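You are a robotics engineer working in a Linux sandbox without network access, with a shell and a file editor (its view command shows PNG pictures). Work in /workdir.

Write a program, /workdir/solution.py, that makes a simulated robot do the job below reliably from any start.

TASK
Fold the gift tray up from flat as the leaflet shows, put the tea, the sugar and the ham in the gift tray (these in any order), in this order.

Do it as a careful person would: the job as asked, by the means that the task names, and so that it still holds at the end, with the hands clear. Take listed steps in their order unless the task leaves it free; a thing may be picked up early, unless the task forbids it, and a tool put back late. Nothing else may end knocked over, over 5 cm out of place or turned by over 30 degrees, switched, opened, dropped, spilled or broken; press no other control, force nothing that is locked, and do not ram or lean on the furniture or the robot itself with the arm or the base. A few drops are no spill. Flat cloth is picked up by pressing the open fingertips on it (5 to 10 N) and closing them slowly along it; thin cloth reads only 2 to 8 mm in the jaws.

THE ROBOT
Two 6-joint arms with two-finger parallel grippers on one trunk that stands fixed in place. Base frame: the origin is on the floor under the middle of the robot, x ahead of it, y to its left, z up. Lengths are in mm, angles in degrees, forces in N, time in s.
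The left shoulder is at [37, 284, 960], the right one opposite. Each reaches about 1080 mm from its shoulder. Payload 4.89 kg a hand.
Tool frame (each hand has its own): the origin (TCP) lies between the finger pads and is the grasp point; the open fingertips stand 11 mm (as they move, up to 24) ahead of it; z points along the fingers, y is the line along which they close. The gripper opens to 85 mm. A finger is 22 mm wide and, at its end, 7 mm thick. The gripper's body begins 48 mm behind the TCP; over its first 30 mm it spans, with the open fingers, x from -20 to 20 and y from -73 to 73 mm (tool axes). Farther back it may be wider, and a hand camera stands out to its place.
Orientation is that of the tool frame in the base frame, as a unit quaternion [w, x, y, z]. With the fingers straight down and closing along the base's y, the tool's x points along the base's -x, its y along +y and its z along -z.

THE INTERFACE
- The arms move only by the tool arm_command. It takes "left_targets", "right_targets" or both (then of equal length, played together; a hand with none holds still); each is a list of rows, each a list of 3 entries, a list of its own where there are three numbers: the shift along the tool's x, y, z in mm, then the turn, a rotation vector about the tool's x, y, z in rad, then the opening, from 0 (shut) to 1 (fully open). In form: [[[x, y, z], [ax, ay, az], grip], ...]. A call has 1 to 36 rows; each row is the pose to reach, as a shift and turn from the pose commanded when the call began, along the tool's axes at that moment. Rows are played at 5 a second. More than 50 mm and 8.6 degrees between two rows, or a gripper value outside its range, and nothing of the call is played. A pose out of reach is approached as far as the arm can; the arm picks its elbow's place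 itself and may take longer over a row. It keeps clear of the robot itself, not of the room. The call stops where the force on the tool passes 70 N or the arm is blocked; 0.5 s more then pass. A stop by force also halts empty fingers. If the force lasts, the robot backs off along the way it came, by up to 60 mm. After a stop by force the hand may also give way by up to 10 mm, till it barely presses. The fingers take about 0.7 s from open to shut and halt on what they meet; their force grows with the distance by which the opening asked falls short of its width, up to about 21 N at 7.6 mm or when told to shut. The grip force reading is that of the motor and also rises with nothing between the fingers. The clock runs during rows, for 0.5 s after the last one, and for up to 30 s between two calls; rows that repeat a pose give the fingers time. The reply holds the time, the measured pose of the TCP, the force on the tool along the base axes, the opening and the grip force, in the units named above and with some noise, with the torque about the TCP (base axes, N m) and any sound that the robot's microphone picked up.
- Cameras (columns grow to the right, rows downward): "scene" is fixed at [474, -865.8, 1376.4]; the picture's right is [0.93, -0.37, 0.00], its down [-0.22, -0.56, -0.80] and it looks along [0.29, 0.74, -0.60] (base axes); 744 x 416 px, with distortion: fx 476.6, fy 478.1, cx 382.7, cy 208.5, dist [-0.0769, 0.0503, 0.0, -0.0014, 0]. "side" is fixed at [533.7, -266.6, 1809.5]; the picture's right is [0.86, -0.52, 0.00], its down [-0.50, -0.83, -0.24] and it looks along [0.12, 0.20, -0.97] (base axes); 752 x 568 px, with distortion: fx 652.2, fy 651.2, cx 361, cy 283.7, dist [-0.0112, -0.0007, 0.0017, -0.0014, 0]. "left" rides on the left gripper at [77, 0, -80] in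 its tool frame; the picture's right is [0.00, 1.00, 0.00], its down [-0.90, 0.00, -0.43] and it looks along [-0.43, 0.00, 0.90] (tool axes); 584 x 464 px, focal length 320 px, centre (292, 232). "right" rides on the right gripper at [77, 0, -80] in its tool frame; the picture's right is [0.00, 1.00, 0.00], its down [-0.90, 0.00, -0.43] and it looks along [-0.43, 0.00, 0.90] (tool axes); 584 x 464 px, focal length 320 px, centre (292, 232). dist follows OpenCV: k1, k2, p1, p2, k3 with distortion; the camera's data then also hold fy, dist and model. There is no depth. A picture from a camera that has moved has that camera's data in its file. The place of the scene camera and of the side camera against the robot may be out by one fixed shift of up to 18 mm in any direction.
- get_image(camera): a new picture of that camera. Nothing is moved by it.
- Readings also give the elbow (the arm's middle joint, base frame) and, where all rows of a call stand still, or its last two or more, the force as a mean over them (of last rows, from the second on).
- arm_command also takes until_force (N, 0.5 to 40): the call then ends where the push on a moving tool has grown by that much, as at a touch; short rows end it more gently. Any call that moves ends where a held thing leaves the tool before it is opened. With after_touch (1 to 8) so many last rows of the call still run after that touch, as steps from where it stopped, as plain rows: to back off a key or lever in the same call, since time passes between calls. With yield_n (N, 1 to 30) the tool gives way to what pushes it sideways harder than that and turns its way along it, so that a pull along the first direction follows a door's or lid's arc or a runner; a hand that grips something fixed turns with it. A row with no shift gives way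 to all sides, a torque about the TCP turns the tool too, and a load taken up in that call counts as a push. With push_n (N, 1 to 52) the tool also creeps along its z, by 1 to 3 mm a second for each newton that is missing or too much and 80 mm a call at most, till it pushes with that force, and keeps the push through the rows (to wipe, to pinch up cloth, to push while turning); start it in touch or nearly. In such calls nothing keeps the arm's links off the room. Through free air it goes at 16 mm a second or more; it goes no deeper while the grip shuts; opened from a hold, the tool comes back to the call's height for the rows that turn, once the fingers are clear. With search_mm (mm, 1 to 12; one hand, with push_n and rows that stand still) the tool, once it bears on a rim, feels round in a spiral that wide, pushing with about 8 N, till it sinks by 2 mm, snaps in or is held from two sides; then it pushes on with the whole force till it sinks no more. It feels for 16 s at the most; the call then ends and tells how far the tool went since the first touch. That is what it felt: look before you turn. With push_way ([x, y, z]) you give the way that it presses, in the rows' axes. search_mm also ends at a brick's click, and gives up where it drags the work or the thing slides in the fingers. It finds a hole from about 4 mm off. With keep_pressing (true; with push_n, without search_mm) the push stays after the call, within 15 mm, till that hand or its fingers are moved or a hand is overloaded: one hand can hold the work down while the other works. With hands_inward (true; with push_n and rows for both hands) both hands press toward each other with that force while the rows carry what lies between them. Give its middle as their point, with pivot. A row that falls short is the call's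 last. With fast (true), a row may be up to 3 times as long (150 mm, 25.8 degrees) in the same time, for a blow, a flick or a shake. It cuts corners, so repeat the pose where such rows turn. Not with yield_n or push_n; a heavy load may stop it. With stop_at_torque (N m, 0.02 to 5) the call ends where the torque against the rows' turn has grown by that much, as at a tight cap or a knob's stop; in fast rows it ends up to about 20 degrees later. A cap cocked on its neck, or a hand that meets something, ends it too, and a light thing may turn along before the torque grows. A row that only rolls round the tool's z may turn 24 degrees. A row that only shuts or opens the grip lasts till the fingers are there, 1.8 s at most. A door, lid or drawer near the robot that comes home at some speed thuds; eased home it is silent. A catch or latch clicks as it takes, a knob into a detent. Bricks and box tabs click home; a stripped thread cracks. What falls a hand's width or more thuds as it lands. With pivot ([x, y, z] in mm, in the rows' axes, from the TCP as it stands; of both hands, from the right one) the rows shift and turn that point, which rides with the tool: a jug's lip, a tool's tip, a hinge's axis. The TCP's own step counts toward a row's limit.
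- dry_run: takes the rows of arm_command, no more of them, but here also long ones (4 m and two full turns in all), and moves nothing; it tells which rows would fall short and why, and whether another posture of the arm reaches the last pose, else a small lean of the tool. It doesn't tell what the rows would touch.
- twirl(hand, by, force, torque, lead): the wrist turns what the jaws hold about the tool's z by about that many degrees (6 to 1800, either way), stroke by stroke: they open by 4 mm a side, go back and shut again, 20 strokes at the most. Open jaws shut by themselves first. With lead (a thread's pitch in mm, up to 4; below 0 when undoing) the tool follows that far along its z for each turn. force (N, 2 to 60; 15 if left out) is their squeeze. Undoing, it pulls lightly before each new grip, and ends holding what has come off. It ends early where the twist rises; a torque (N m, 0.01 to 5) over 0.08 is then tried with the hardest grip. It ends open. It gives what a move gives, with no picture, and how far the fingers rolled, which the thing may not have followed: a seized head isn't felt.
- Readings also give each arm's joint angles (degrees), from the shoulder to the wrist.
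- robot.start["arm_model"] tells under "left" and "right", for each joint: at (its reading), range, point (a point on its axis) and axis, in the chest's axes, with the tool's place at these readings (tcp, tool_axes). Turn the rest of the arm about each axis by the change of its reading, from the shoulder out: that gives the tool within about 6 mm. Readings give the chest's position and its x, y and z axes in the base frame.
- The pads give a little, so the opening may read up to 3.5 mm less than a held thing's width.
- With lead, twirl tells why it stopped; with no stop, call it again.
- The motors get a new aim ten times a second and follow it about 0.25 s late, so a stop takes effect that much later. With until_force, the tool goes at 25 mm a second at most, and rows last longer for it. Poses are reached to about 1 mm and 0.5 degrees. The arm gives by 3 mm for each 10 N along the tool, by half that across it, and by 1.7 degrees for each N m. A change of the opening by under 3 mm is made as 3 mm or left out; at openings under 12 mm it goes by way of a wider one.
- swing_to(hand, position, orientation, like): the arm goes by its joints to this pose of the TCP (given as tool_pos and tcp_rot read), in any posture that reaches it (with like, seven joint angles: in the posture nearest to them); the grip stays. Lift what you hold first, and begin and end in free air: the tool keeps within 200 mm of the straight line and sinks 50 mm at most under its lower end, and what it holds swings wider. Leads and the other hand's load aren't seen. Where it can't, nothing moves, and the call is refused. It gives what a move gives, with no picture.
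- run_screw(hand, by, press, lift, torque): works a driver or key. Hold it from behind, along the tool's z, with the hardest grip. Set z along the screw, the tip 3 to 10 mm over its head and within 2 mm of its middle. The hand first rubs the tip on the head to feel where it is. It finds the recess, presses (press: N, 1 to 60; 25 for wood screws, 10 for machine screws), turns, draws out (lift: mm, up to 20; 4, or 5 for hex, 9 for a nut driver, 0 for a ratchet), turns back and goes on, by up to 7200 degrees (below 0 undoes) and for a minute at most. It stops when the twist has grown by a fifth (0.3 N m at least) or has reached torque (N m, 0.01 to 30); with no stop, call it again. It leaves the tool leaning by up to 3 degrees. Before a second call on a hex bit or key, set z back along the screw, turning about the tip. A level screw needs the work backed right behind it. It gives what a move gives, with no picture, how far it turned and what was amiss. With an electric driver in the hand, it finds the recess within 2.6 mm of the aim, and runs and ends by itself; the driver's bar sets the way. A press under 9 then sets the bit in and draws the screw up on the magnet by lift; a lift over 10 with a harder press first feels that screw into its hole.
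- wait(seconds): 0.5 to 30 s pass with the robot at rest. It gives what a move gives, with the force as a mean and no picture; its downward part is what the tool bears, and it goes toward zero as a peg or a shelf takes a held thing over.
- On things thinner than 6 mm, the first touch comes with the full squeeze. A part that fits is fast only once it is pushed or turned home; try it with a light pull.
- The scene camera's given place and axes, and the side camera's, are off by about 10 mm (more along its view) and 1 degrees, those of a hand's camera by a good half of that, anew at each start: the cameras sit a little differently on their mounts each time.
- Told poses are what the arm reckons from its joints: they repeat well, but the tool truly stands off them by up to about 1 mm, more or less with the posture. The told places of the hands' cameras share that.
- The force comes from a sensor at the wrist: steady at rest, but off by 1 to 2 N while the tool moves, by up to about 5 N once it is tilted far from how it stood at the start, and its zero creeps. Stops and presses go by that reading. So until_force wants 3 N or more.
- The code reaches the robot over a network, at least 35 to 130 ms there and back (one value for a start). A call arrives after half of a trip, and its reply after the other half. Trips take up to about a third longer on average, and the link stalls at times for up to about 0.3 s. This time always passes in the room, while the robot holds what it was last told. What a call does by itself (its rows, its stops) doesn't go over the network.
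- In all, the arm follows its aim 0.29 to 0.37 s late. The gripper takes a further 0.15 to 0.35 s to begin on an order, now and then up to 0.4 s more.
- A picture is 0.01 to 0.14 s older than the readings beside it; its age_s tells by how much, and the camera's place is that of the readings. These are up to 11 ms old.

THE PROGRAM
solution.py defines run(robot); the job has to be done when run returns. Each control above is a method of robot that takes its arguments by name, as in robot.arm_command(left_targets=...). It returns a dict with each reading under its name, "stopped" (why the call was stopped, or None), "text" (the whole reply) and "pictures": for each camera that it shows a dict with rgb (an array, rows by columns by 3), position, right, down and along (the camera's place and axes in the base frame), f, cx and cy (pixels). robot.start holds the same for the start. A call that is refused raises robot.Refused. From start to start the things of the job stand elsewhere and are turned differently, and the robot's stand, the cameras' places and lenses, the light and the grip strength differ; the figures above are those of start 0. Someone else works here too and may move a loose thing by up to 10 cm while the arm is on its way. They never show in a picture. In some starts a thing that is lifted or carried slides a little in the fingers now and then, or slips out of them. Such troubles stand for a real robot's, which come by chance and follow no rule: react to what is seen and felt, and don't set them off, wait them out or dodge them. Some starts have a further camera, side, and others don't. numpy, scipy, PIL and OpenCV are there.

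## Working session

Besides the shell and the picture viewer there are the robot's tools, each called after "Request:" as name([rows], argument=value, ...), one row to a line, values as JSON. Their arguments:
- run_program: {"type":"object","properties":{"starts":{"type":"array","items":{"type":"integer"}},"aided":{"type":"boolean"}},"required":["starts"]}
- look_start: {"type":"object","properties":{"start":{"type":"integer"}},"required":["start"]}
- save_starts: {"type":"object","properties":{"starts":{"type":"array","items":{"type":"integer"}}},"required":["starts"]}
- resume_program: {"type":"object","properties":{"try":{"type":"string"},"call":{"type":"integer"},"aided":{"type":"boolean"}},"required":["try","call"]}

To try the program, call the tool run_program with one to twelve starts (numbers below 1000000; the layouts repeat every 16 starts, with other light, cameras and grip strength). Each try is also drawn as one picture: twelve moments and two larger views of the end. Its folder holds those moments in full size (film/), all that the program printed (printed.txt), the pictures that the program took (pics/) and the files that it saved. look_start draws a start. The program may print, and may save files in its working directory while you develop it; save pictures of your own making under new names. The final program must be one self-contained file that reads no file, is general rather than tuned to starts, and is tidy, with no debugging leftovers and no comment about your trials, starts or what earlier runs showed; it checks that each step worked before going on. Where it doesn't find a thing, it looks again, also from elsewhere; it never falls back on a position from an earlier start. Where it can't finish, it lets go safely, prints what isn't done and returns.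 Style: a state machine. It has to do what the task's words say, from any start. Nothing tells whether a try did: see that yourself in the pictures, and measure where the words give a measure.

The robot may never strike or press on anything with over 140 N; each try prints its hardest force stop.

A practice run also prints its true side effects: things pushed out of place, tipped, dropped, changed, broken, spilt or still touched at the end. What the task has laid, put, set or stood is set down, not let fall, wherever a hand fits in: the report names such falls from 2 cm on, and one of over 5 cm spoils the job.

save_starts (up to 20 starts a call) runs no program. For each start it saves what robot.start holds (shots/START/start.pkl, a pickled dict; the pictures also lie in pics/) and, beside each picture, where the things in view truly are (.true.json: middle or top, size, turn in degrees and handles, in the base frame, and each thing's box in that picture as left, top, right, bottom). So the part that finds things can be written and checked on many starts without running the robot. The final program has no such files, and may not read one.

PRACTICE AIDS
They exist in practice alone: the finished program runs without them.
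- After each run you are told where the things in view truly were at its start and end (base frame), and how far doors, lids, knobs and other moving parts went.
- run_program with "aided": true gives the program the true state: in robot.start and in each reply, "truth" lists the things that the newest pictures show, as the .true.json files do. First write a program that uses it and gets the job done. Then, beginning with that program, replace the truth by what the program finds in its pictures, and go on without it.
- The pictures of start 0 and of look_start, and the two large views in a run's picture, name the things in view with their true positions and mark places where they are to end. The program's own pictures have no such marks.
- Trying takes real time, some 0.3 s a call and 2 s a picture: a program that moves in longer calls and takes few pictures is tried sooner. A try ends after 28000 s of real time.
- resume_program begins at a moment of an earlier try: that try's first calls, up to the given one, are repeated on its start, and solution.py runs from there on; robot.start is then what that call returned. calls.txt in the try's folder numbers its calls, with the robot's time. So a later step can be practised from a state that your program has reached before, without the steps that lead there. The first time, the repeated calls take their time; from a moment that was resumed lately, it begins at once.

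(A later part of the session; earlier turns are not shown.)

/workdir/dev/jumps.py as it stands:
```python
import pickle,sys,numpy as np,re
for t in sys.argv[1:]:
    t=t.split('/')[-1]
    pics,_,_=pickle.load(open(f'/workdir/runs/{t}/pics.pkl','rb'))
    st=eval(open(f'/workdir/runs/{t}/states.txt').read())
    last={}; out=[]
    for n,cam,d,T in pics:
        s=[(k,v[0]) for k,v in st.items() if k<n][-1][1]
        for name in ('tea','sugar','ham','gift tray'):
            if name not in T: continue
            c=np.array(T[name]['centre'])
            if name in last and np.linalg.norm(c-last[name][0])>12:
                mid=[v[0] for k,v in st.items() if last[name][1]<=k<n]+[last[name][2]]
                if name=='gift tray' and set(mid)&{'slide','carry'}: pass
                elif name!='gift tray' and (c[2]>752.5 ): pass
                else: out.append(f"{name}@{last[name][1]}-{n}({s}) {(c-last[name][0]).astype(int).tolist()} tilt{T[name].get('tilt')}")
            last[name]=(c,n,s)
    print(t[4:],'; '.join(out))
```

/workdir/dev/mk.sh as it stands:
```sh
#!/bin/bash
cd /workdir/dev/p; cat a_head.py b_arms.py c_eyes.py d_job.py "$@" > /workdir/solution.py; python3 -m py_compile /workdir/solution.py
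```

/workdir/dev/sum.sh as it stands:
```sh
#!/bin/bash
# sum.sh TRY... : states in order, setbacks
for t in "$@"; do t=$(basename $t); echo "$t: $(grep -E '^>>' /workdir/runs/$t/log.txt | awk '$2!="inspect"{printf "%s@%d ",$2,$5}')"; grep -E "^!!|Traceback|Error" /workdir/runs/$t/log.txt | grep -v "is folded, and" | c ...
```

Request:
resume_program(try="051_start52", call=177, aided=true)

```text
start 52: the program ran to its end; ended at 822 s after 219 calls; force stops 0; side effects: none; picture: runs/052_start52/film.png
truly, at the start (base frame, mm): gift tray middle [665.0, -2.0, 741.0], turned 91.0 degrees; tea middle [719.0, 278.0, 750.0], turned -90.0 degrees; gift tray inside top [661.0, -2.0, 743.0], turned 91.0 degrees; sugar middle [486.0, -193.0, 750.0], turned 22.0 degrees; ham middle [564.0, -348.0, 751.0], turned -120.0 degrees; gift tray right back ear middle [570.0, 131.0, 741.0], turned to 0.0 degrees (shut 90.0, open 0.0); gift tray right wall top middle [663.0, 165.0, 741.0], turned to 0.0 degrees (shut 90.0, open 0.0); gift tray left back ear middle [574.0, -138.0, 741.0], turned to 0.0 degrees (shut 90.0, open 0.0); gift tray right outer wall middle [663.0, 134.0, 741.0], turned to 0.0 degrees (shut 90.0, open 0.0); gift tray right inner wall middle [662.0, 195.0, 741.0], turned to 0.0 degrees (shut 90.0, open 0.0); gift tray left inner wall middle [667.0, -199.0, 741.0], turned to 0.0 degrees (shut 90.0, open 0.0); gift tray left wall top middle [667.0, -169.0, 741.0], turned to 0.0 degrees (shut 90.0, open 0.0); gift tray left outer wall middle [666.0, -138.0, 741.0], turned to 0.0 degrees (shut 90.0, open 0.0); gift tray back wall middle [570.0, -3.0, 741.0], turned to 0.0 degrees (shut 90.0, open 0.0); gift tray right front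 ear middle [756.0, 134.0, 741.0], turned to 0.0 degrees (shut 90.0, open 0.0); gift tray left front ear middle [759.0, -136.0, 741.0], turned to 0.0 degrees (shut 90.0, open 0.0)
truly, at the end (base frame, mm): gift tray middle [546.0, 1.0, 741.0], turned -90.0 degrees; tea middle [550.0, 39.0, 753.0], turned 2.0 degrees; gift tray inside top [550.0, 1.0, 743.0], turned -90.0 degrees; sugar middle [579.0, -33.0, 753.0], turned 90.0 degrees; ham middle [518.0, -34.0, 754.0], turned -119.0 degrees; gift tray left wall top middle [546.0, 106.0, 796.0], turned to 94.2 degrees (shut 90.0, open 0.0); gift tray right wall top middle [546.0, -105.0, 796.0], turned to 93.0 degrees (shut 90.0, open 0.0); gift tray left outer wall middle [546.0, 109.0, 769.0], turned to 89.5 degrees (shut 90.0, open 0.0); gift tray left front ear middle [509.0, 106.0, 768.0], turned to 89.6 degrees (shut 90.0, open 0.0); gift tray right outer wall middle [546.0, -108.0, 769.0], turned to 89.5 degrees (shut 90.0, open 0.0); gift tray right front ear middle [509.0, -105.0, 768.0], turned to 89.6 degrees (shut 90.0, open 0.0); gift tray left inner wall middle [546.0, 102.0, 769.0], turned to 85.1 degrees (shut 90.0, open 0.0); gift tray right inner wall middle [546.0, -101.0, 769.0], turned to 86.3 degrees (shut 90.0, open 0.0); gift tray left back ear middle [583.0, 106.0, 768.0], turned to 89.6 degrees (shut 90.0, open 0.0); gift tray right back ear middle [583.0, -105.0, 768.0], turned to 89.6 degrees (shut 90.0, open 0.0); gift tray front wall middle [480.0, 1.0, 769.0], turned to 90.1 degrees (shut 90.0, open 0.0)
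truly, parts that move: gift tray right back ear turns from 90 (shut) to 0 (open) degrees: 0 at the start, -53.5 to 150.6 on the way, 89.6 at the end; gift tray right wall top turns from 90 (shut) to 0 (open) degrees: 0 at the start, 0 to 98.7 on the way, 93 at the end; gift tray left back ear turns from 90 (shut) to 0 (open) degrees: 0 at the start, -53.5 to 147.7 on the way, 89.6 at the end; gift tray right outer wall turns from 90 (shut) to 0 (open) degrees: 0 at the start, 0 to 90.5 on the way, 89.5 at the end; gift tray right inner wall turns from 90 (shut) to 0 (open) degrees: 0 at the start, 0 to 105.4 on the way, 86.3 at the end; gift tray left inner wall turns from 90 (shut) to 0 (open) degrees: 0 at the start, 0 to 99.5 on the way, 85.1 at the end; gift tray left wall top turns from 90 (shut) to 0 (open) degrees: 0 at the start, 0 to 98.8 on the way, 94.2 at the end; gift tray left outer wall turns from 90 (shut) to 0 (open) degrees: 0 at the start, 0 to 90.5 on the way, 89.5 at the end
The gift tray is folded, and the tea, the sugar and the ham are in it.
```

```bash
cd /workdir; dev/sum.sh runs/052_*; python3 dev/jumps.py 052_start52; grep -n "def inspect" -A36 dev/p/d_job.py
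```

```text
052_start52: clear@205 carry@223 outer_wall@231 carry@250 outer_wall@260 carry@276 roll@285 roll@313 pack@340 pack@358 pack@377 
!! planted ham [ 600.  -190.   740.4]
277:    def inspect(self):
278-        """Measures the tray's place and folds, and chooses what to do next."""
279-        picture = self.look_at_tray()
280-        self.folds = walls, ears, ends = measure_folds(picture, self.tray)
281-        self.locked = {end for end in self.locked if ends[end][0] == "rolled"}
282-        if len(self.locked) == 2:
283-            return self.next_packing_step(picture)
284-        self.note_goods([picture], Grid(self.tray.origin, 330, 1.5))
285-        if self.bench_u is None:
286-            self.choose_bench()
287-        flat_ends = [end for end in (1, -1) if ends[end][0] == "flat"]
288-        if flat_ends and self.in_the_way():
289-            return "clear"
290-
291-        ears_out = [key for key, angle in ears.items() if angle < 40]
292-        uncreased = [side for side in (FRONT, BACK)
293-                     if walls[side] < (78 if len(ears_out) == 4 else 45)]
294-        if uncreased:
295-            bench = self.bench(OVERHANG_INSET)
296-            if max(walls.values()) < 45:
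297-                return "long_wall" if self.lies_at(bench) else "slide"
298-            if uncreased[0] == BACK:
299-                return self.by_way_of(bench, "long_wall", half_turn=True)
300-            return self.by_way_of(bench, "long_wall")
301-        if ears_out:
302-            self.end = ears_out[0][0]
303-            return self.by_way_of(self.bench(OVERHANG_INSET), "ears")
304-        if flat_ends:
305-            self.end = flat_ends[0]
306-            return self.by_way_of(self.bench(TURNING_INSET, self.end * END_YAW), "outer_wall")
307-        self.end = next(end for end in (1, -1) if end not in self.locked)
308-        return self.by_way_of(self.bench(PACKING_INSET), "roll")
309-
310-    def lies_at(self, goal):
311-        u, v = goal.local(self.tray.origin)
312-        return abs(u) < 25 and abs(v) < 9 and abs(wrap(self.tray.yaw - goal.yaw, 180)) < 5
313-Traceback (most recent call last):
  File "/workdir/dev/jumps.py", line 8, in <module>
    s=[(k,v[0]) for k,v in st.items() if k<n][-1][1]
      ~~~~~~~~~~~~~~~~~~~~~~~~~~~~~~~~~~~~~~~^^^^
IndexError: list index out of range
```

```bash
cd /workdir; dev/mk.sh; wc -l solution.py; grep -n -i -E "truth|pickle|open\(|debug|spy|tweak|start [0-9]|trial" solution.py; grep -n "#" solution.py | cut -c1-150; tail -4 solution.py; cp solution.py dev/final_1.py; md5sum solution.py
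```

```text
1396 solution.py
23:# The robot.
31:# The blank, in its own frame: u runs along it, v across it, both from its middle.
42:# The goods: size (length, width, height), tint and least brightness against the table top,
43:# the side that the jaws span, and the place (u, v) in the tray.
56:# ------------------------------------------------------------------------------- geometry
159:# --------------------------------------------------------------------------------- motion
236:                # Card that slides off the fingers is no trouble, and a hold is checked by its width.
283:# ---------------------------------------------------------------------------------- sight
505:# An end's three hinges (outer wall, wall top, inner wall) in each of its states.
664:# -------------------------------------------------------------------------------- the job
666:TRAVEL_HEIGHT = 135.0      # of the fingertips over the table
667:OVERHANG_INSET = 88.0      # of the tray's middle from the edge, while a flap overhangs
670:END_YAW = 28.0             # turns an end flap's corner out over the edge
671:OVER_WALLS = 70.0          # lift of the goods on their way into the tray
672:FINGER_ROOM = 70.0         # that the open jaws need around the middle of a thing
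673:LIFT_LEAN = 25.0           # of the fingers that get under a flap
674:CREASE_ANGLE = 152.0       # card springs back to about three fifths of its fold
737:    # ---- getting about
778:            # The hand that holds the tray down goes last, so that the other can't lift it.
803:    # ---- looking
863:    # ---- states: getting ready
1021:        # The fingertips keep off the slots: they bear on the end flaps, or for a wide turn on the long walls.
1076:    # ---- states: folding
1198:        # A well creased wall top is what later pushes the tabs into the slots.
1248:    # ---- states: packing
1282:        # It travels low, and rises only as it nears the tray.


def run(robot):
    Job(robot).run()
20fcca950c38a559ec24b9a613559511  solution.py
```

Request:
run_program(starts=[1008,1009,1010,1011,1012,1013,1014,1015])

```text
start 1008: the program ran to its end; ended at 751 s after 344 calls; force stops 0; side effects: none; picture: runs/053_start1008/film.png
truly, at the start (base frame, mm): gift tray middle [741.0, -61.0, 741.0], turned -134.0 degrees; tea middle [703.0, 298.0, 750.0], turned -124.0 degrees; gift tray inside top [744.0, -64.0, 743.0], turned -134.0 degrees; sugar middle [787.0, -511.0, 750.0], turned 52.0 degrees; ham middle [892.0, -293.0, 751.0], turned -105.0 degrees; gift tray left front ear middle [768.0, 100.0, 741.0], turned to 0.0 degrees (shut 90.0, open 0.0); gift tray front wall middle [674.0, 4.0, 741.0], turned to 0.0 degrees (shut 90.0, open 0.0); gift tray right back ear middle [714.0, -222.0, 741.0], turned to 0.0 degrees (shut 90.0, open 0.0); gift tray right inner wall middle [604.0, -203.0, 741.0], turned to 0.0 degrees (shut 90.0, open 0.0); gift tray left outer wall middle [836.0, 37.0, 741.0], turned to 0.0 degrees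 (shut 90.0, open 0.0); gift tray left wall top middle [857.0, 59.0, 741.0], turned to 0.0 degrees (shut 90.0, open 0.0); gift tray left inner wall middle [878.0, 81.0, 741.0], turned to 0.0 degrees (shut 90.0, open 0.0); gift tray right wall top middle [625.0, -181.0, 741.0], turned to 0.0 degrees (shut 90.0, open 0.0)
truly, at the end (base frame, mm): gift tray middle [693.0, 0.0, 741.0], turned 91.0 degrees; tea middle [692.0, 39.0, 753.0], turned -177.0 degrees; gift tray inside top [689.0, 0.0, 743.0], turned 91.0 degrees; sugar middle [725.0, -32.0, 753.0], turned 91.0 degrees; ham middle [666.0, -37.0, 754.0], turned -104.0 degrees; gift tray right wall top middle [692.0, 105.0, 796.0], turned to 94.7 degrees (shut 90.0, open 0.0); gift tray left wall top middle [694.0, -105.0, 796.0], turned to 94.1 degrees (shut 90.0, open 0.0); gift tray right back ear middle [655.0, 105.0, 768.0], turned to 89.6 degrees (shut 90.0, open 0.0); gift tray left back ear middle [657.0, -105.0, 768.0], turned to 89.6 degrees (shut 90.0, open 0.0); gift tray right outer wall middle [692.0, 109.0, 769.0], turned to 89.5 degrees (shut 90.0, open 0.0); gift tray left outer wall middle [694.0, -108.0, 769.0], turned to 89.5 degrees (shut 90.0, open 0.0); gift tray right inner wall middle [692.0, 102.0, 769.0], turned to 84.6 degrees (shut 90.0, open 0.0); gift tray left inner wall middle [694.0, -101.0, 769.0], turned to 85.1 degrees (shut 90.0, open 0.0); gift tray right front ear middle [729.0, 106.0, 768.0], turned to 89.6 degrees (shut 90.0, open 0.0); gift tray left front ear middle [731.0, -105.0, 768.0], turned to 89.6 degrees (shut 90.0, open 0.0); gift tray back wall middle [626.0, -1.0, 769.0], turned to 89.4 degrees (shut 90.0, open 0.0)
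truly, parts that move: gift tray left front ear turns from 90 (shut) to 0 (open) degrees: 0 at the start, -47.4 to 150.6 on the way, 89.6 at the end; gift tray front wall turns from 90 (shut) to 0 (open) degrees: 0 at the start, 0 to 151.5 on the way, 89.8 at the end; gift tray right back ear turns from 90 (shut) to 0 (open) degrees: 0 at the start, -47.7 to 153.5 on the way, 89.6 at the end; gift tray right inner wall turns from 90 (shut) to 0 (open) degrees: 0 at the start, 0 to 103.1 on the way, 84.6 at the end; gift tray left outer wall turns from 90 (shut) to 0 (open) degrees: 0 at the start, 0 to 90.5 on the way, 89.5 at the end; gift tray left wall top turns from 90 (shut) to 0 (open) degrees: 0 at the start, 0 to 98.7 on the way, 94.1 at the end; gift tray left inner wall turns from 90 (shut) to 0 (open) degrees: 0 at the start, 0 to 100.6 on the way, 85.1 at the end; gift tray right wall top turns from 90 (shut) to 0 (open) degrees: 0 at the start, 0 to 99.9 on the way, 94.7 at the end
The gift tray is folded, and the tea, the sugar and the ham are in it.

start 1009: the program ran to its end; ended at 722 s after 341 calls; force stops 0; side effects: none; picture: runs/053_start1009/film.png
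truly, at the start (base frame, mm): gift tray middle [600.0, -140.0, 741.0], turned 174.0 degrees; tea middle [597.0, 267.0, 750.0], turned 23.0 degrees; gift tray inside top [599.0, -144.0, 743.0], turned 174.0 degrees; sugar middle [819.0, -352.0, 750.0], turned 125.0 degrees; ham middle [733.0, -377.0, 751.0], turned 123.0 degrees; gift tray left back ear middle [724.0, -247.0, 741.0], turned to 0.0 degrees (shut 90.0, open 0.0); gift tray back wall middle [590.0, -234.0, 741.0], turned to 0.0 degrees (shut 90.0, open 0.0); gift tray right front ear middle [476.0, -34.0, 741.0], turned to 0.0 degrees (shut 90.0, open 0.0); gift tray front wall middle [610.0, -47.0, 741.0], turned to 0.0 degrees (shut 90.0, open 0.0); gift tray left outer wall middle [735.0, -155.0, 741.0], turned to 0.0 degrees (shut 90.0, open 0.0); gift tray left wall top middle [766.0, -158.0, 741.0], turned to 0.0 degrees (shut 90.0, open 0.0); gift tray right outer wall middle [464.0, -126.0, 741.0], turned to -0.0 degrees (shut 90.0, open 0.0); gift tray left inner wall middle [796.0, -161.0, 741.0], turned to 0.0 degrees (shut 90.0, open 0.0); gift tray left front ear middle [743.0, -63.0, 741.0], turned to 0.0 degrees (shut 90.0, open 0.0); gift tray right wall top middle [434.0, -123.0, 741.0], turned to -0.0 degrees (shut 90.0, open 0.0); gift tray right back ear middle [456.0, -218.0, 741.0], turned to 0.0 degrees (shut 90.0, open 0.0)
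truly, at the end (base frame, mm): gift tray middle [596.0, -30.0, 741.0], turned -90.0 degrees; tea middle [599.0, 8.0, 753.0], turned 1.0 degrees; gift tray inside top [600.0, -30.0, 743.0], turned -90.0 degrees; sugar middle [629.0, -63.0, 753.0], turned 90.0 degrees; ham middle [569.0, -66.0, 754.0], turned 123.0 degrees; gift tray left wall top middle [596.0, 75.0, 796.0], turned to 93.6 degrees (shut 90.0, open 0.0); gift tray right wall top middle [597.0, -135.0, 796.0], turned to 94.0 degrees (shut 90.0, open 0.0); gift tray left front ear middle [559.0, 75.0, 768.0], turned to 89.6 degrees (shut 90.0, open 0.0); gift tray right front ear middle [560.0, -135.0, 768.0], turned to 89.6 degrees (shut 90.0, open 0.0); gift tray left outer wall middle [596.0, 79.0, 769.0], turned to 89.5 degrees (shut 90.0, open 0.0); gift tray right outer wall middle [597.0, -138.0, 769.0], turned to 89.5 degrees (shut 90.0, open 0.0); gift tray left inner wall middle [596.0, 72.0, 769.0], turned to 85.7 degrees (shut 90.0, open 0.0); gift tray right inner wall middle [597.0, -131.0, 769.0], turned to 85.2 degrees (shut 90.0, open 0.0); gift tray left back ear middle [633.0, 75.0, 768.0], turned to 89.6 degrees (shut 90.0, open 0.0); gift tray right back ear middle [634.0, -135.0, 768.0], turned to 89.6 degrees (shut 90.0, open 0.0); gift tray front wall middle [529.0, -30.0, 769.0], turned to 89.6 degrees (shut 90.0, open 0.0)
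truly, parts that move: gift tray left back ear turns from 90 (shut) to 0 (open) degrees: 0 at the start, -48.5 to 148.7 on the way, 89.6 at the end; gift tray back wall turns from 90 (shut) to 0 (open) degrees: 0 at the start, 0 to 151.8 on the way, 89.6 at the end; gift tray right front ear turns from 90 (shut) to 0 (open) degrees: 0 at the start, -48.3 to 151.2 on the way, 89.6 at the end; gift tray front wall turns from 90 (shut) to 0 (open) degrees: 0 at the start, 0 to 151.7 on the way, 89.6 at the end; gift tray left outer wall turns from 90 (shut) to 0 (open) degrees: 0 at the start, 0 to 90.5 on the way, 89.5 at the end; gift tray left wall top turns from 90 (shut) to 0 (open) degrees: 0 at the start, 0 to 98.6 on the way, 93.6 at the end; gift tray right outer wall turns from 90 (shut) to 0 (open) degrees: -0 at the start, -0 to 90.5 on the way, 89.5 at the end; gift tray left inner wall turns from 90 (shut) to 0 (open) degrees: 0 at the start, 0 to 108 on the way, 85.7 at the end
The gift tray is folded, and the tea, the sugar and the ham are in it.

start 1010: the program ran to its end; ended at 739 s after 345 calls; force stops 0; side effects: none; picture: runs/053_start1010/film.png
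truly, at the start (base frame, mm): gift tray middle [803.0, -60.0, 741.0], turned 113.0 degrees; tea middle [760.0, 326.0, 750.0], turned 170.0 degrees; gift tray inside top [799.0, -62.0, 743.0], turned 113.0 degrees; sugar middle [685.0, -358.0, 750.0], turned -177.0 degrees; ham middle [913.0, -384.0, 751.0], turned 45.0 degrees; gift tray right inner wall middle [726.0, 121.0, 741.0], turned to 0.0 degrees (shut 90.0, open 0.0); gift tray right wall top middle [738.0, 94.0, 741.0], turned to 0.0 degrees (shut 90.0, open 0.0); gift tray right outer wall middle [750.0, 65.0, 741.0], turned to 0.0 degrees (shut 90.0, open 0.0); gift tray right back ear middle [665.0, 28.0, 741.0], turned to 0.0 degrees (shut 90.0, open 0.0); gift tray right front ear middle [836.0, 100.0, 741.0], turned to 0.0 degrees (shut 90.0, open 0.0); gift tray left back ear middle [770.0, -220.0, 741.0], turned to 0.0 degrees (shut 90.0, open 0.0); gift tray back wall middle [716.0, -97.0, 741.0], turned to 0.0 degrees (shut 90.0, open 0.0)
truly, at the end (base frame, mm): gift tray middle [695.0, -2.0, 741.0], turned -90.0 degrees; tea middle [696.0, 37.0, 753.0], turned -180.0 degrees; gift tray inside top [699.0, -2.0, 743.0], turned -90.0 degrees; sugar middle [726.0, -35.0, 753.0], turned -90.0 degrees; ham middle [668.0, -38.0, 754.0], turned 46.0 degrees; gift tray right wall top middle [695.0, -107.0, 796.0], turned to 94.5 degrees (shut 90.0, open 0.0); gift tray left wall top middle [695.0, 104.0, 796.0], turned to 92.6 degrees (shut 90.0, open 0.0); gift tray right front ear middle [658.0, -107.0, 768.0], turned to 89.6 degrees (shut 90.0, open 0.0); gift tray left front ear middle [658.0, 104.0, 768.0], turned to 89.6 degrees (shut 90.0, open 0.0); gift tray right outer wall middle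 [695.0, -110.0, 769.0], turned to 89.5 degrees (shut 90.0, open 0.0); gift tray left outer wall middle [695.0, 107.0, 769.0], turned to 89.5 degrees (shut 90.0, open 0.0); gift tray right inner wall middle [695.0, -103.0, 769.0], turned to 84.7 degrees (shut 90.0, open 0.0); gift tray left inner wall middle [695.0, 100.0, 769.0], turned to 86.7 degrees (shut 90.0, open 0.0); gift tray right back ear middle [731.0, -107.0, 768.0], turned to 89.6 degrees (shut 90.0, open 0.0); gift tray left back ear middle [731.0, 104.0, 768.0], turned to 89.6 degrees (shut 90.0, open 0.0); gift tray front wall middle [628.0, -2.0, 769.0], turned to 89.8 degrees (shut 90.0, open 0.0)
truly, parts that move: gift tray right inner wall turns from 90 (shut) to 0 (open) degrees: 0 at the start, 0 to 99.9 on the way, 84.7 at the end; gift tray right wall top turns from 90 (shut) to 0 (open) degrees: 0 at the start, 0 to 98.6 on the way, 94.5 at the end; gift tray right outer wall turns from 90 (shut) to 0 (open) degrees: 0 at the start, 0 to 90.5 on the way, 89.5 at the end; gift tray right back ear turns from 90 (shut) to 0 (open) degrees: 0 at the start, -50.4 to 151.4 on the way, 89.6 at the end; gift tray right front ear turns from 90 (shut) to 0 (open) degrees: 0 at the start, -46.9 to 152.2 on the way, 89.6 at the end; gift tray left back ear turns from 90 (shut) to 0 (open) degrees: 0 at the start, -50.4 to 151 on the way, 89.6 at the end; gift tray back wall turns from 90 (shut) to 0 (open) degrees: 0 at the start, 0 to 152.3 on the way, 89.7 at the end; gift tray left outer wall turns from 90 (shut) to 0 (open) degrees: 0 at the start, 0 to 90.5 on the way, 89.5 at the end
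The gift tray is folded, and the tea, the sugar and the ham are in it.

start 1011: the program ran to its end; ended at 729 s after 338 calls; force stops 0; side effects: none; picture: runs/053_start1011/film.png
truly, at the start (base frame, mm): gift tray middle [566.0, 41.0, 741.0], turned 59.0 degrees; tea middle [522.0, 345.0, 750.0], turned 43.0 degrees; gift tray inside top [563.0, 43.0, 743.0], turned 59.0 degrees; sugar middle [721.0, -347.0, 750.0], turned -138.0 degrees; ham middle [604.0, -303.0, 751.0], turned -123.0 degrees; gift tray right inner wall middle [669.0, 209.0, 741.0], turned to 0.0 degrees (shut 90.0, open 0.0); gift tray right wall top middle [653.0, 183.0, 741.0], turned to 0.0 degrees (shut 90.0, open 0.0); gift tray right outer wall middle [637.0, 157.0, 741.0], turned to 0.0 degrees (shut 90.0, open 0.0); gift tray right back ear middle [557.0, 204.0, 741.0], turned to 0.0 degrees (shut 90.0, open 0.0); gift tray right front ear middle [716.0, 107.0, 741.0], turned to 0.0 degrees (shut 90.0, open 0.0); gift tray left front ear middle [575.0, -123.0, 741.0], turned to 0.0 degrees (shut 90.0, open 0.0); gift tray back wall middle [486.0, 90.0, 741.0], turned to 0.0 degrees (shut 90.0, open 0.0); gift tray front wall middle [647.0, -8.0, 741.0], turned to 0.0 degrees (shut 90.0, open 0.0); gift tray left inner wall middle [464.0, -128.0, 741.0], turned to 0.0 degrees (shut 90.0, open 0.0); gift tray left wall top middle [479.0, -102.0, 741.0], turned to 0.0 degrees (shut 90.0, open 0.0); leaflet middle [940.0, -19.0, 873.0], turned -108.0 degrees
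truly, at the end (base frame, mm): gift tray middle [544.0, 2.0, 741.0], turned -91.0 degrees; tea middle [545.0, 41.0, 753.0], turned 0.0 degrees; gift tray inside top [548.0, 2.0, 743.0], turned -91.0 degrees; sugar middle [571.0, -32.0, 753.0], turned -91.0 degrees; ham middle [514.0, -35.0, 754.0], turned -124.0 degrees; gift tray right wall top middle [543.0, -104.0, 796.0], turned to 94.4 degrees (shut 90.0, open 0.0); gift tray left wall top middle [545.0, 107.0, 796.0], turned to 94.2 degrees (shut 90.0, open 0.0); gift tray right outer wall middle [543.0, -107.0, 769.0], turned to 89.5 degrees (shut 90.0, open 0.0); gift tray right front ear middle [506.0, -103.0, 768.0], turned to 89.6 degrees (shut 90.0, open 0.0); gift tray left front ear middle [508.0, 107.0, 768.0], turned to 89.6 degrees (shut 90.0, open 0.0); gift tray left outer wall middle [545.0, 110.0, 769.0], turned to 89.5 degrees (shut 90.0, open 0.0); gift tray right inner wall middle [543.0, -100.0, 769.0], turned to 84.8 degrees (shut 90.0, open 0.0); gift tray left inner wall middle [545.0, 103.0, 769.0], turned to 85.0 degrees (shut 90.0, open 0.0); gift tray right back ear middle [580.0, -104.0, 768.0], turned to 89.6 degrees (shut 90.0, open 0.0); gift tray left back ear middle [582.0, 106.0, 768.0], turned to 89.6 degrees (shut 90.0, open 0.0); gift tray front wall middle [478.0, 2.0, 769.0], turned to 89.7 degrees (shut 90.0, open 0.0)
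truly, parts that move: gift tray right inner wall turns from 90 (shut) to 0 (open) degrees: 0 at the start, 0 to 100.2 on the way, 84.8 at the end; gift tray right wall top turns from 90 (shut) to 0 (open) degrees: 0 at the start, 0 to 99.5 on the way, 94.4 at the end; gift tray right outer wall turns from 90 (shut) to 0 (open) degrees: 0 at the start, 0 to 90.5 on the way, 89.5 at the end; gift tray right back ear turns from 90 (shut) to 0 (open) degrees: 0 at the start, -53.5 to 151.4 on the way, 89.6 at the end; gift tray right front ear turns from 90 (shut) to 0 (open) degrees: 0 at the start, -50.4 to 153.4 on the way, 89.6 at the end; gift tray left front ear turns from 90 (shut) to 0 (open) degrees: 0 at the start, -50.4 to 155.7 on the way, 89.6 at the end; gift tray back wall turns from 90 (shut) to 0 (open) degrees: 0 at the start, 0 to 153.2 on the way, 89.5 at the end; gift tray front wall turns from 90 (shut) to 0 (open) degrees: 0 at the start, 0 to 152.3 on the way, 89.7 at the end
The gift tray is folded, and the tea, the sugar and the ham are in it.

start 1012: the program ran to its end; ended at 757 s after 360 calls; force stops 0; side effects: none; picture: runs/053_start1012/film.png
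truly, at the start (base frame, mm): gift tray middle [665.0, -2.0, 741.0], turned 91.0 degrees; tea middle [719.0, 278.0, 750.0], turned -90.0 degrees; gift tray inside top [661.0, -2.0, 743.0], turned 91.0 degrees; sugar middle [486.0, -193.0, 750.0], turned 22.0 degrees; ham middle [564.0, -348.0, 751.0], turned -120.0 degrees; gift tray right back ear middle [570.0, 131.0, 741.0], turned to 0.0 degrees (shut 90.0, open 0.0); gift tray right outer wall middle [663.0, 134.0, 741.0], turned to 0.0 degrees (shut 90.0, open 0.0); gift tray right wall top middle [663.0, 165.0, 741.0], turned to 0.0 degrees (shut 90.0, open 0.0); gift tray right inner wall middle [662.0, 195.0, 741.0], turned to 0.0 degrees (shut 90.0, open 0.0); gift tray left inner wall middle [667.0, -199.0, 741.0], turned to 0.0 degrees (shut 90.0, open 0.0); gift tray left back ear middle [574.0, -138.0, 741.0], turned to 0.0 degrees (shut 90.0, open 0.0); gift tray left wall top middle [667.0, -169.0, 741.0], turned to 0.0 degrees (shut 90.0, open 0.0); gift tray back wall middle [570.0, -3.0, 741.0], turned to 0.0 degrees (shut 90.0, open 0.0); gift tray right front ear middle [756.0, 134.0, 741.0], turned to 0.0 degrees (shut 90.0, open 0.0); gift tray left outer wall middle [666.0, -138.0, 741.0], turned to 0.0 degrees (shut 90.0, open 0.0); gift tray front wall middle [759.0, -1.0, 741.0], turned to 0.0 degrees (shut 90.0, open 0.0)
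truly, at the end (base frame, mm): gift tray middle [542.0, 3.0, 741.0], turned -90.0 degrees; tea middle [540.0, 42.0, 753.0], turned -1.0 degrees; gift tray inside top [546.0, 3.0, 743.0], turned -90.0 degrees; sugar middle [571.0, -31.0, 753.0], turned 90.0 degrees; ham middle [514.0, -33.0, 754.0], turned -121.0 degrees; gift tray right wall top middle [541.0, -103.0, 796.0], turned to 94.3 degrees (shut 90.0, open 0.0); gift tray left wall top middle [542.0, 108.0, 796.0], turned to 94.5 degrees (shut 90.0, open 0.0); gift tray right outer wall middle [541.0, -106.0, 769.0], turned to 89.5 degrees (shut 90.0, open 0.0); gift tray left outer wall middle [542.0, 111.0, 769.0], turned to 89.5 degrees (shut 90.0, open 0.0); gift tray left front ear middle [506.0, 108.0, 768.0], turned to 89.6 degrees (shut 90.0, open 0.0); gift tray right front ear middle [505.0, -102.0, 768.0], turned to 89.6 degrees (shut 90.0, open 0.0); gift tray right inner wall middle [541.0, -99.0, 769.0], turned to 84.9 degrees (shut 90.0, open 0.0); gift tray left inner wall middle [542.0, 104.0, 769.0], turned to 84.7 degrees (shut 90.0, open 0.0); gift tray right back ear middle [579.0, -103.0, 768.0], turned to 89.6 degrees (shut 90.0, open 0.0); gift tray left back ear middle [580.0, 108.0, 768.0], turned to 89.6 degrees (shut 90.0, open 0.0); gift tray front wall middle [475.0, 3.0, 769.0], turned to 90.0 degrees (shut 90.0, open 0.0)
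truly, parts that move: gift tray right back ear turns from 90 (shut) to 0 (open) degrees: 0 at the start, -63.3 to 151.5 on the way, 89.6 at the end; gift tray right outer wall turns from 90 (shut) to 0 (open) degrees: 0 at the start, 0 to 90.5 on the way, 89.5 at the end; gift tray right wall top turns from 90 (shut) to 0 (open) degrees: 0 at the start, 0 to 99.8 on the way, 94.3 at the end; gift tray right inner wall turns from 90 (shut) to 0 (open) degrees: 0 at the start, 0 to 100.5 on the way, 84.9 at the end; gift tray left inner wall turns from 90 (shut) to 0 (open) degrees: 0 at the start, 0 to 97.6 on the way, 84.7 at the end; gift tray left back ear turns from 90 (shut) to 0 (open) degrees: 0 at the start, -63.3 to 151 on the way, 89.6 at the end; gift tray left wall top turns from 90 (shut) to 0 (open) degrees: 0 at the start, 0 to 98.9 on the way, 94.5 at the end; gift tray back wall turns from 90 (shut) to 0 (open) degrees: 0 at the start, 0 to 156.2 on the way, 89.4 at the end
The gift tray is folded, and the tea, the sugar and the ham are in it.

start 1013: the program ran to its end; ended at 744 s after 350 calls; force stops 0; side effects: none; picture: runs/053_start1013/film.png
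truly, at the start (base frame, mm): gift tray middle [719.0, 100.0, 741.0], turned -104.0 degrees; tea middle [864.0, 385.0, 750.0], turned 95.0 degrees; gift tray inside top [723.0, 99.0, 743.0], turned -104.0 degrees; sugar middle [573.0, -391.0, 750.0], turned 70.0 degrees; ham middle [711.0, -272.0, 751.0], turned 90.0 degrees; gift tray left front ear middle [662.0, 253.0, 741.0], turned to 0.0 degrees (shut 90.0, open 0.0); gift tray front wall middle [628.0, 123.0, 741.0], turned to 0.0 degrees (shut 90.0, open 0.0); gift tray right inner wall middle [672.0, -92.0, 741.0], turned to 0.0 degrees (shut 90.0, open 0.0); gift tray right wall top middle [679.0, -62.0, 741.0], turned to 0.0 degrees (shut 90.0, open 0.0); gift tray right back ear middle [777.0, -53.0, 741.0], turned to 0.0 degrees (shut 90.0, open 0.0); gift tray left outer wall middle [752.0, 232.0, 741.0], turned to 0.0 degrees (shut 90.0, open 0.0); gift tray right outer wall middle [686.0, -32.0, 741.0], turned to 0.0 degrees (shut 90.0, open 0.0); gift tray left wall top middle [759.0, 262.0, 741.0], turned to 0.0 degrees (shut 90.0, open 0.0); gift tray right front ear middle [597.0, -8.0, 741.0], turned to 0.0 degrees (shut 90.0, open 0.0); gift tray left inner wall middle [767.0, 291.0, 741.0], turned to 0.0 degrees (shut 90.0, open 0.0); lid middle [1060.0, -500.0, 828.0], turned -96.0 degrees
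truly, at the end (base frame, mm): gift tray middle [592.0, 1.0, 741.0], turned 90.0 degrees; tea middle [593.0, 41.0, 753.0], turned -178.0 degrees; gift tray inside top [588.0, 1.0, 743.0], turned 90.0 degrees; sugar middle [622.0, -30.0, 753.0], turned 91.0 degrees; ham middle [563.0, -33.0, 754.0], turned 90.0 degrees; gift tray left wall top middle [592.0, -104.0, 796.0], turned to 94.5 degrees (shut 90.0, open 0.0); gift tray right wall top middle [592.0, 106.0, 796.0], turned to 94.2 degrees (shut 90.0, open 0.0); gift tray left back ear middle [555.0, -104.0, 768.0], turned to 89.6 degrees (shut 90.0, open 0.0); gift tray right back ear middle [555.0, 106.0, 768.0], turned to 89.6 degrees (shut 90.0, open 0.0); gift tray left outer wall middle [592.0, -107.0, 769.0], turned to 89.5 degrees (shut 90.0, open 0.0); gift tray right outer wall middle [592.0, 110.0, 769.0], turned to 89.5 degrees (shut 90.0, open 0.0); gift tray left inner wall middle [592.0, -100.0, 769.0], turned to 84.7 degrees (shut 90.0, open 0.0); gift tray right inner wall middle [592.0, 103.0, 769.0], turned to 85.0 degrees (shut 90.0, open 0.0); gift tray left front ear middle [629.0, -104.0, 768.0], turned to 89.6 degrees (shut 90.0, open 0.0); gift tray right front ear middle [629.0, 106.0, 768.0], turned to 89.6 degrees (shut 90.0, open 0.0); gift tray back wall middle [526.0, 1.0, 769.0], turned to 89.7 degrees (shut 90.0, open 0.0)
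truly, parts that move: gift tray left front ear turns from 90 (shut) to 0 (open) degrees: 0 at the start, -58.7 to 153.2 on the way, 89.6 at the end; gift tray front wall turns from 90 (shut) to 0 (open) degrees: 0 at the start, 0 to 154.8 on the way, 89.8 at the end; gift tray right inner wall turns from 90 (shut) to 0 (open) degrees: 0 at the start, 0 to 99.7 on the way, 85 at the end; gift tray right wall top turns from 90 (shut) to 0 (open) degrees: 0 at the start, 0 to 98.6 on the way, 94.2 at the end; gift tray right back ear turns from 90 (shut) to 0 (open) degrees: 0 at the start, -49 to 156.3 on the way, 89.6 at the end; gift tray left outer wall turns from 90 (shut) to 0 (open) degrees: 0 at the start, 0 to 90.5 on the way, 89.5 at the end; gift tray right outer wall turns from 90 (shut) to 0 (open) degrees: 0 at the start, 0 to 90.5 on the way, 89.5 at the end; gift tray left wall top turns from 90 (shut) to 0 (open) degrees: 0 at the start, 0 to 98.6 on the way, 94.5 at the end
The gift tray is folded, and the tea, the sugar and the ham are in it.

start 1014: the program ran to its end; ended at 768 s after 358 calls; force stops 0; side effects: none; picture: runs/053_start1014/film.png
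truly, at the start (base frame, mm): gift tray middle [827.0, -89.0, 741.0], turned -108.0 degrees; tea middle [711.0, 207.0, 750.0], turned -121.0 degrees; gift tray inside top [830.0, -91.0, 743.0], turned -108.0 degrees; sugar middle [819.0, -440.0, 750.0], turned 140.0 degrees; ham middle [951.0, -384.0, 751.0], turned -62.0 degrees; gift tray left front ear middle [780.0, 67.0, 741.0], turned to 0.0 degrees (shut 90.0, open 0.0); gift tray left inner wall middle [887.0, 98.0, 741.0], turned to 0.0 degrees (shut 90.0, open 0.0); gift tray left wall top middle [878.0, 70.0, 741.0], turned to 0.0 degrees (shut 90.0, open 0.0); gift tray left outer wall middle [868.0, 40.0, 741.0], turned to 0.0 degrees (shut 90.0, open 0.0); gift tray front wall middle [737.0, -60.0, 741.0], turned to 0.0 degrees (shut 90.0, open 0.0); gift tray right inner wall middle [766.0, -277.0, 741.0], turned to 0.0 degrees (shut 90.0, open 0.0); gift tray left back ear middle [956.0, 10.0, 741.0], turned to 0.0 degrees (shut 90.0, open 0.0); gift tray right wall top middle [775.0, -248.0, 741.0], turned to 0.0 degrees (shut 90.0, open 0.0); gift tray right front ear middle [697.0, -189.0, 741.0], turned to 0.0 degrees (shut 90.0, open 0.0); gift tray right outer wall middle [785.0, -219.0, 741.0], turned to 0.0 degrees (shut 90.0, open 0.0)
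truly, at the end (base frame, mm): gift tray middle [694.0, 0.0, 741.0], turned 90.0 degrees; tea middle [700.0, 39.0, 753.0], turned -180.0 degrees; gift tray inside top [690.0, 0.0, 743.0], turned 90.0 degrees; sugar middle [725.0, -33.0, 753.0], turned 89.0 degrees; ham middle [671.0, -34.0, 754.0], turned -62.0 degrees; gift tray left wall top middle [693.0, -105.0, 796.0], turned to 94.5 degrees (shut 90.0, open 0.0); gift tray right wall top middle [694.0, 106.0, 796.0], turned to 94.6 degrees (shut 90.0, open 0.0); gift tray left back ear middle [656.0, -105.0, 768.0], turned to 89.6 degrees (shut 90.0, open 0.0); gift tray right back ear middle [657.0, 106.0, 768.0], turned to 89.6 degrees (shut 90.0, open 0.0); gift tray left outer wall middle [693.0, -108.0, 769.0], turned to 89.5 degrees (shut 90.0, open 0.0); gift tray right outer wall middle [694.0, 109.0, 769.0], turned to 89.5 degrees (shut 90.0, open 0.0); gift tray left inner wall middle [693.0, -101.0, 769.0], turned to 84.8 degrees (shut 90.0, open 0.0); gift tray right inner wall middle [694.0, 102.0, 769.0], turned to 84.6 degrees (shut 90.0, open 0.0); gift tray left front ear middle [730.0, -105.0, 768.0], turned to 89.6 degrees (shut 90.0, open 0.0); gift tray right front ear middle [732.0, 105.0, 768.0], turned to 89.6 degrees (shut 90.0, open 0.0); gift tray back wall middle [627.0, 1.0, 769.0], turned to 89.6 degrees (shut 90.0, open 0.0)
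truly, parts that move: gift tray left front ear turns from 90 (shut) to 0 (open) degrees: 0 at the start, -38.9 to 150.4 on the way, 89.6 at the end; gift tray left inner wall turns from 90 (shut) to 0 (open) degrees: 0 at the start, 0 to 99 on the way, 84.8 at the end; gift tray left wall top turns from 90 (shut) to 0 (open) degrees: 0 at the start, 0 to 98.6 on the way, 94.5 at the end; gift tray left outer wall turns from 90 (shut) to 0 (open) degrees: 0 at the start, 0 to 90.5 on the way, 89.5 at the end; gift tray front wall turns from 90 (shut) to 0 (open) degrees: 0 at the start, 0 to 149.3 on the way, 89.4 at the end; gift tray right inner wall turns from 90 (shut) to 0 (open) degrees: 0 at the start, 0 to 105.5 on the way, 84.6 at the end; gift tray left back ear turns from 90 (shut) to 0 (open) degrees: 0 at the start, -48.5 to 154.3 on the way, 89.6 at the end; gift tray right wall top turns from 90 (shut) to 0 (open) degrees: 0 at the start, 0 to 99.3 on the way, 94.6 at the end
The gift tray is folded, and the tea, the sugar and the ham are in it.

start 1015: the program ran to its end; ended at 716 s after 330 calls; force stops 0; side effects: none; picture: runs/053_start1015/film.png
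truly, at the start (base frame, mm): gift tray middle [773.0, 26.0, 741.0], turned -101.0 degrees; tea middle [889.0, 367.0, 750.0], turned 179.0 degrees; gift tray inside top [777.0, 25.0, 743.0], turned -101.0 degrees; sugar middle [723.0, -334.0, 750.0], turned 2.0 degrees; ham middle [810.0, -284.0, 751.0], turned -43.0 degrees; gift tray right front ear middle [656.0, -89.0, 741.0], turned to 0.0 degrees (shut 90.0, open 0.0); gift tray right inner wall middle [736.0, -168.0, 741.0], turned to 0.0 degrees (shut 90.0, open 0.0); gift tray right wall top middle [741.0, -138.0, 741.0], turned to 0.0 degrees (shut 90.0, open 0.0); gift tray left front ear middle [707.0, 175.0, 741.0], turned to 0.0 degrees (shut 90.0, open 0.0); gift tray right outer wall middle [747.0, -108.0, 741.0], turned to 0.0 degrees (shut 90.0, open 0.0); gift tray front wall middle [680.0, 44.0, 741.0], turned to 0.0 degrees (shut 90.0, open 0.0); gift tray left outer wall middle [798.0, 159.0, 741.0], turned to 0.0 degrees (shut 90.0, open 0.0); gift tray left wall top middle [804.0, 190.0, 741.0], turned to 0.0 degrees (shut 90.0, open 0.0); gift tray left inner wall middle [810.0, 220.0, 741.0], turned to 0.0 degrees (shut 90.0, open 0.0); gift tray right back ear middle [839.0, -124.0, 741.0], turned to 0.0 degrees (shut 90.0, open 0.0)
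truly, at the end (base frame, mm): gift tray middle [743.0, 3.0, 741.0], turned 91.0 degrees; tea middle [746.0, 43.0, 753.0], turned -177.0 degrees; gift tray inside top [739.0, 3.0, 743.0], turned 91.0 degrees; sugar middle [774.0, -27.0, 753.0], turned 92.0 degrees; ham middle [718.0, -31.0, 754.0], turned -41.0 degrees; gift tray left wall top middle [744.0, -102.0, 796.0], turned to 94.6 degrees (shut 90.0, open 0.0); gift tray left back ear middle [707.0, -102.0, 768.0], turned to 89.6 degrees (shut 90.0, open 0.0); gift tray right wall top middle [742.0, 109.0, 796.0], turned to 94.8 degrees (shut 90.0, open 0.0); gift tray right back ear middle [705.0, 108.0, 768.0], turned to 89.6 degrees (shut 90.0, open 0.0); gift tray left outer wall middle [744.0, -105.0, 769.0], turned to 89.5 degrees (shut 90.0, open 0.0); gift tray right outer wall middle [742.0, 112.0, 769.0], turned to 89.5 degrees (shut 90.0, open 0.0); gift tray left inner wall middle [744.0, -98.0, 769.0], turned to 84.6 degrees (shut 90.0, open 0.0); gift tray right inner wall middle [742.0, 105.0, 769.0], turned to 84.4 degrees (shut 90.0, open 0.0); gift tray left front ear middle [781.0, -101.0, 768.0], turned to 89.6 degrees (shut 90.0, open 0.0); gift tray right front ear middle [779.0, 109.0, 768.0], turned to 89.6 degrees (shut 90.0, open 0.0); gift tray back wall middle [676.0, 3.0, 769.0], turned to 89.6 degrees (shut 90.0, open 0.0)
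truly, parts that move: gift tray right front ear turns from 90 (shut) to 0 (open) degrees: 0 at the start, -55.6 to 149.5 on the way, 89.6 at the end; gift tray right inner wall turns from 90 (shut) to 0 (open) degrees: 0 at the start, 0 to 99.8 on the way, 84.4 at the end; gift tray right wall top turns from 90 (shut) to 0 (open) degrees: 0 at the start, 0 to 98.6 on the way, 94.8 at the end; gift tray left front ear turns from 90 (shut) to 0 (open) degrees: 0 at the start, -55.6 to 152 on the way, 89.6 at the end; gift tray right outer wall turns from 90 (shut) to 0 (open) degrees: 0 at the start, 0 to 90.5 on the way, 89.5 at the end; gift tray front wall turns from 90 (shut) to 0 (open) degrees: 0 at the start, 0 to 153.8 on the way, 89.4 at the end; gift tray left outer wall turns from 90 (shut) to 0 (open) degrees: 0 at the start, 0 to 90.5 on the way, 89.5 at the end; gift tray left wall top turns from 90 (shut) to 0 (open) degrees: 0 at the start, 0 to 98.9 on the way, 94.6 at the end
The gift tray is folded, and the tea, the sugar and the ham are in it.
```

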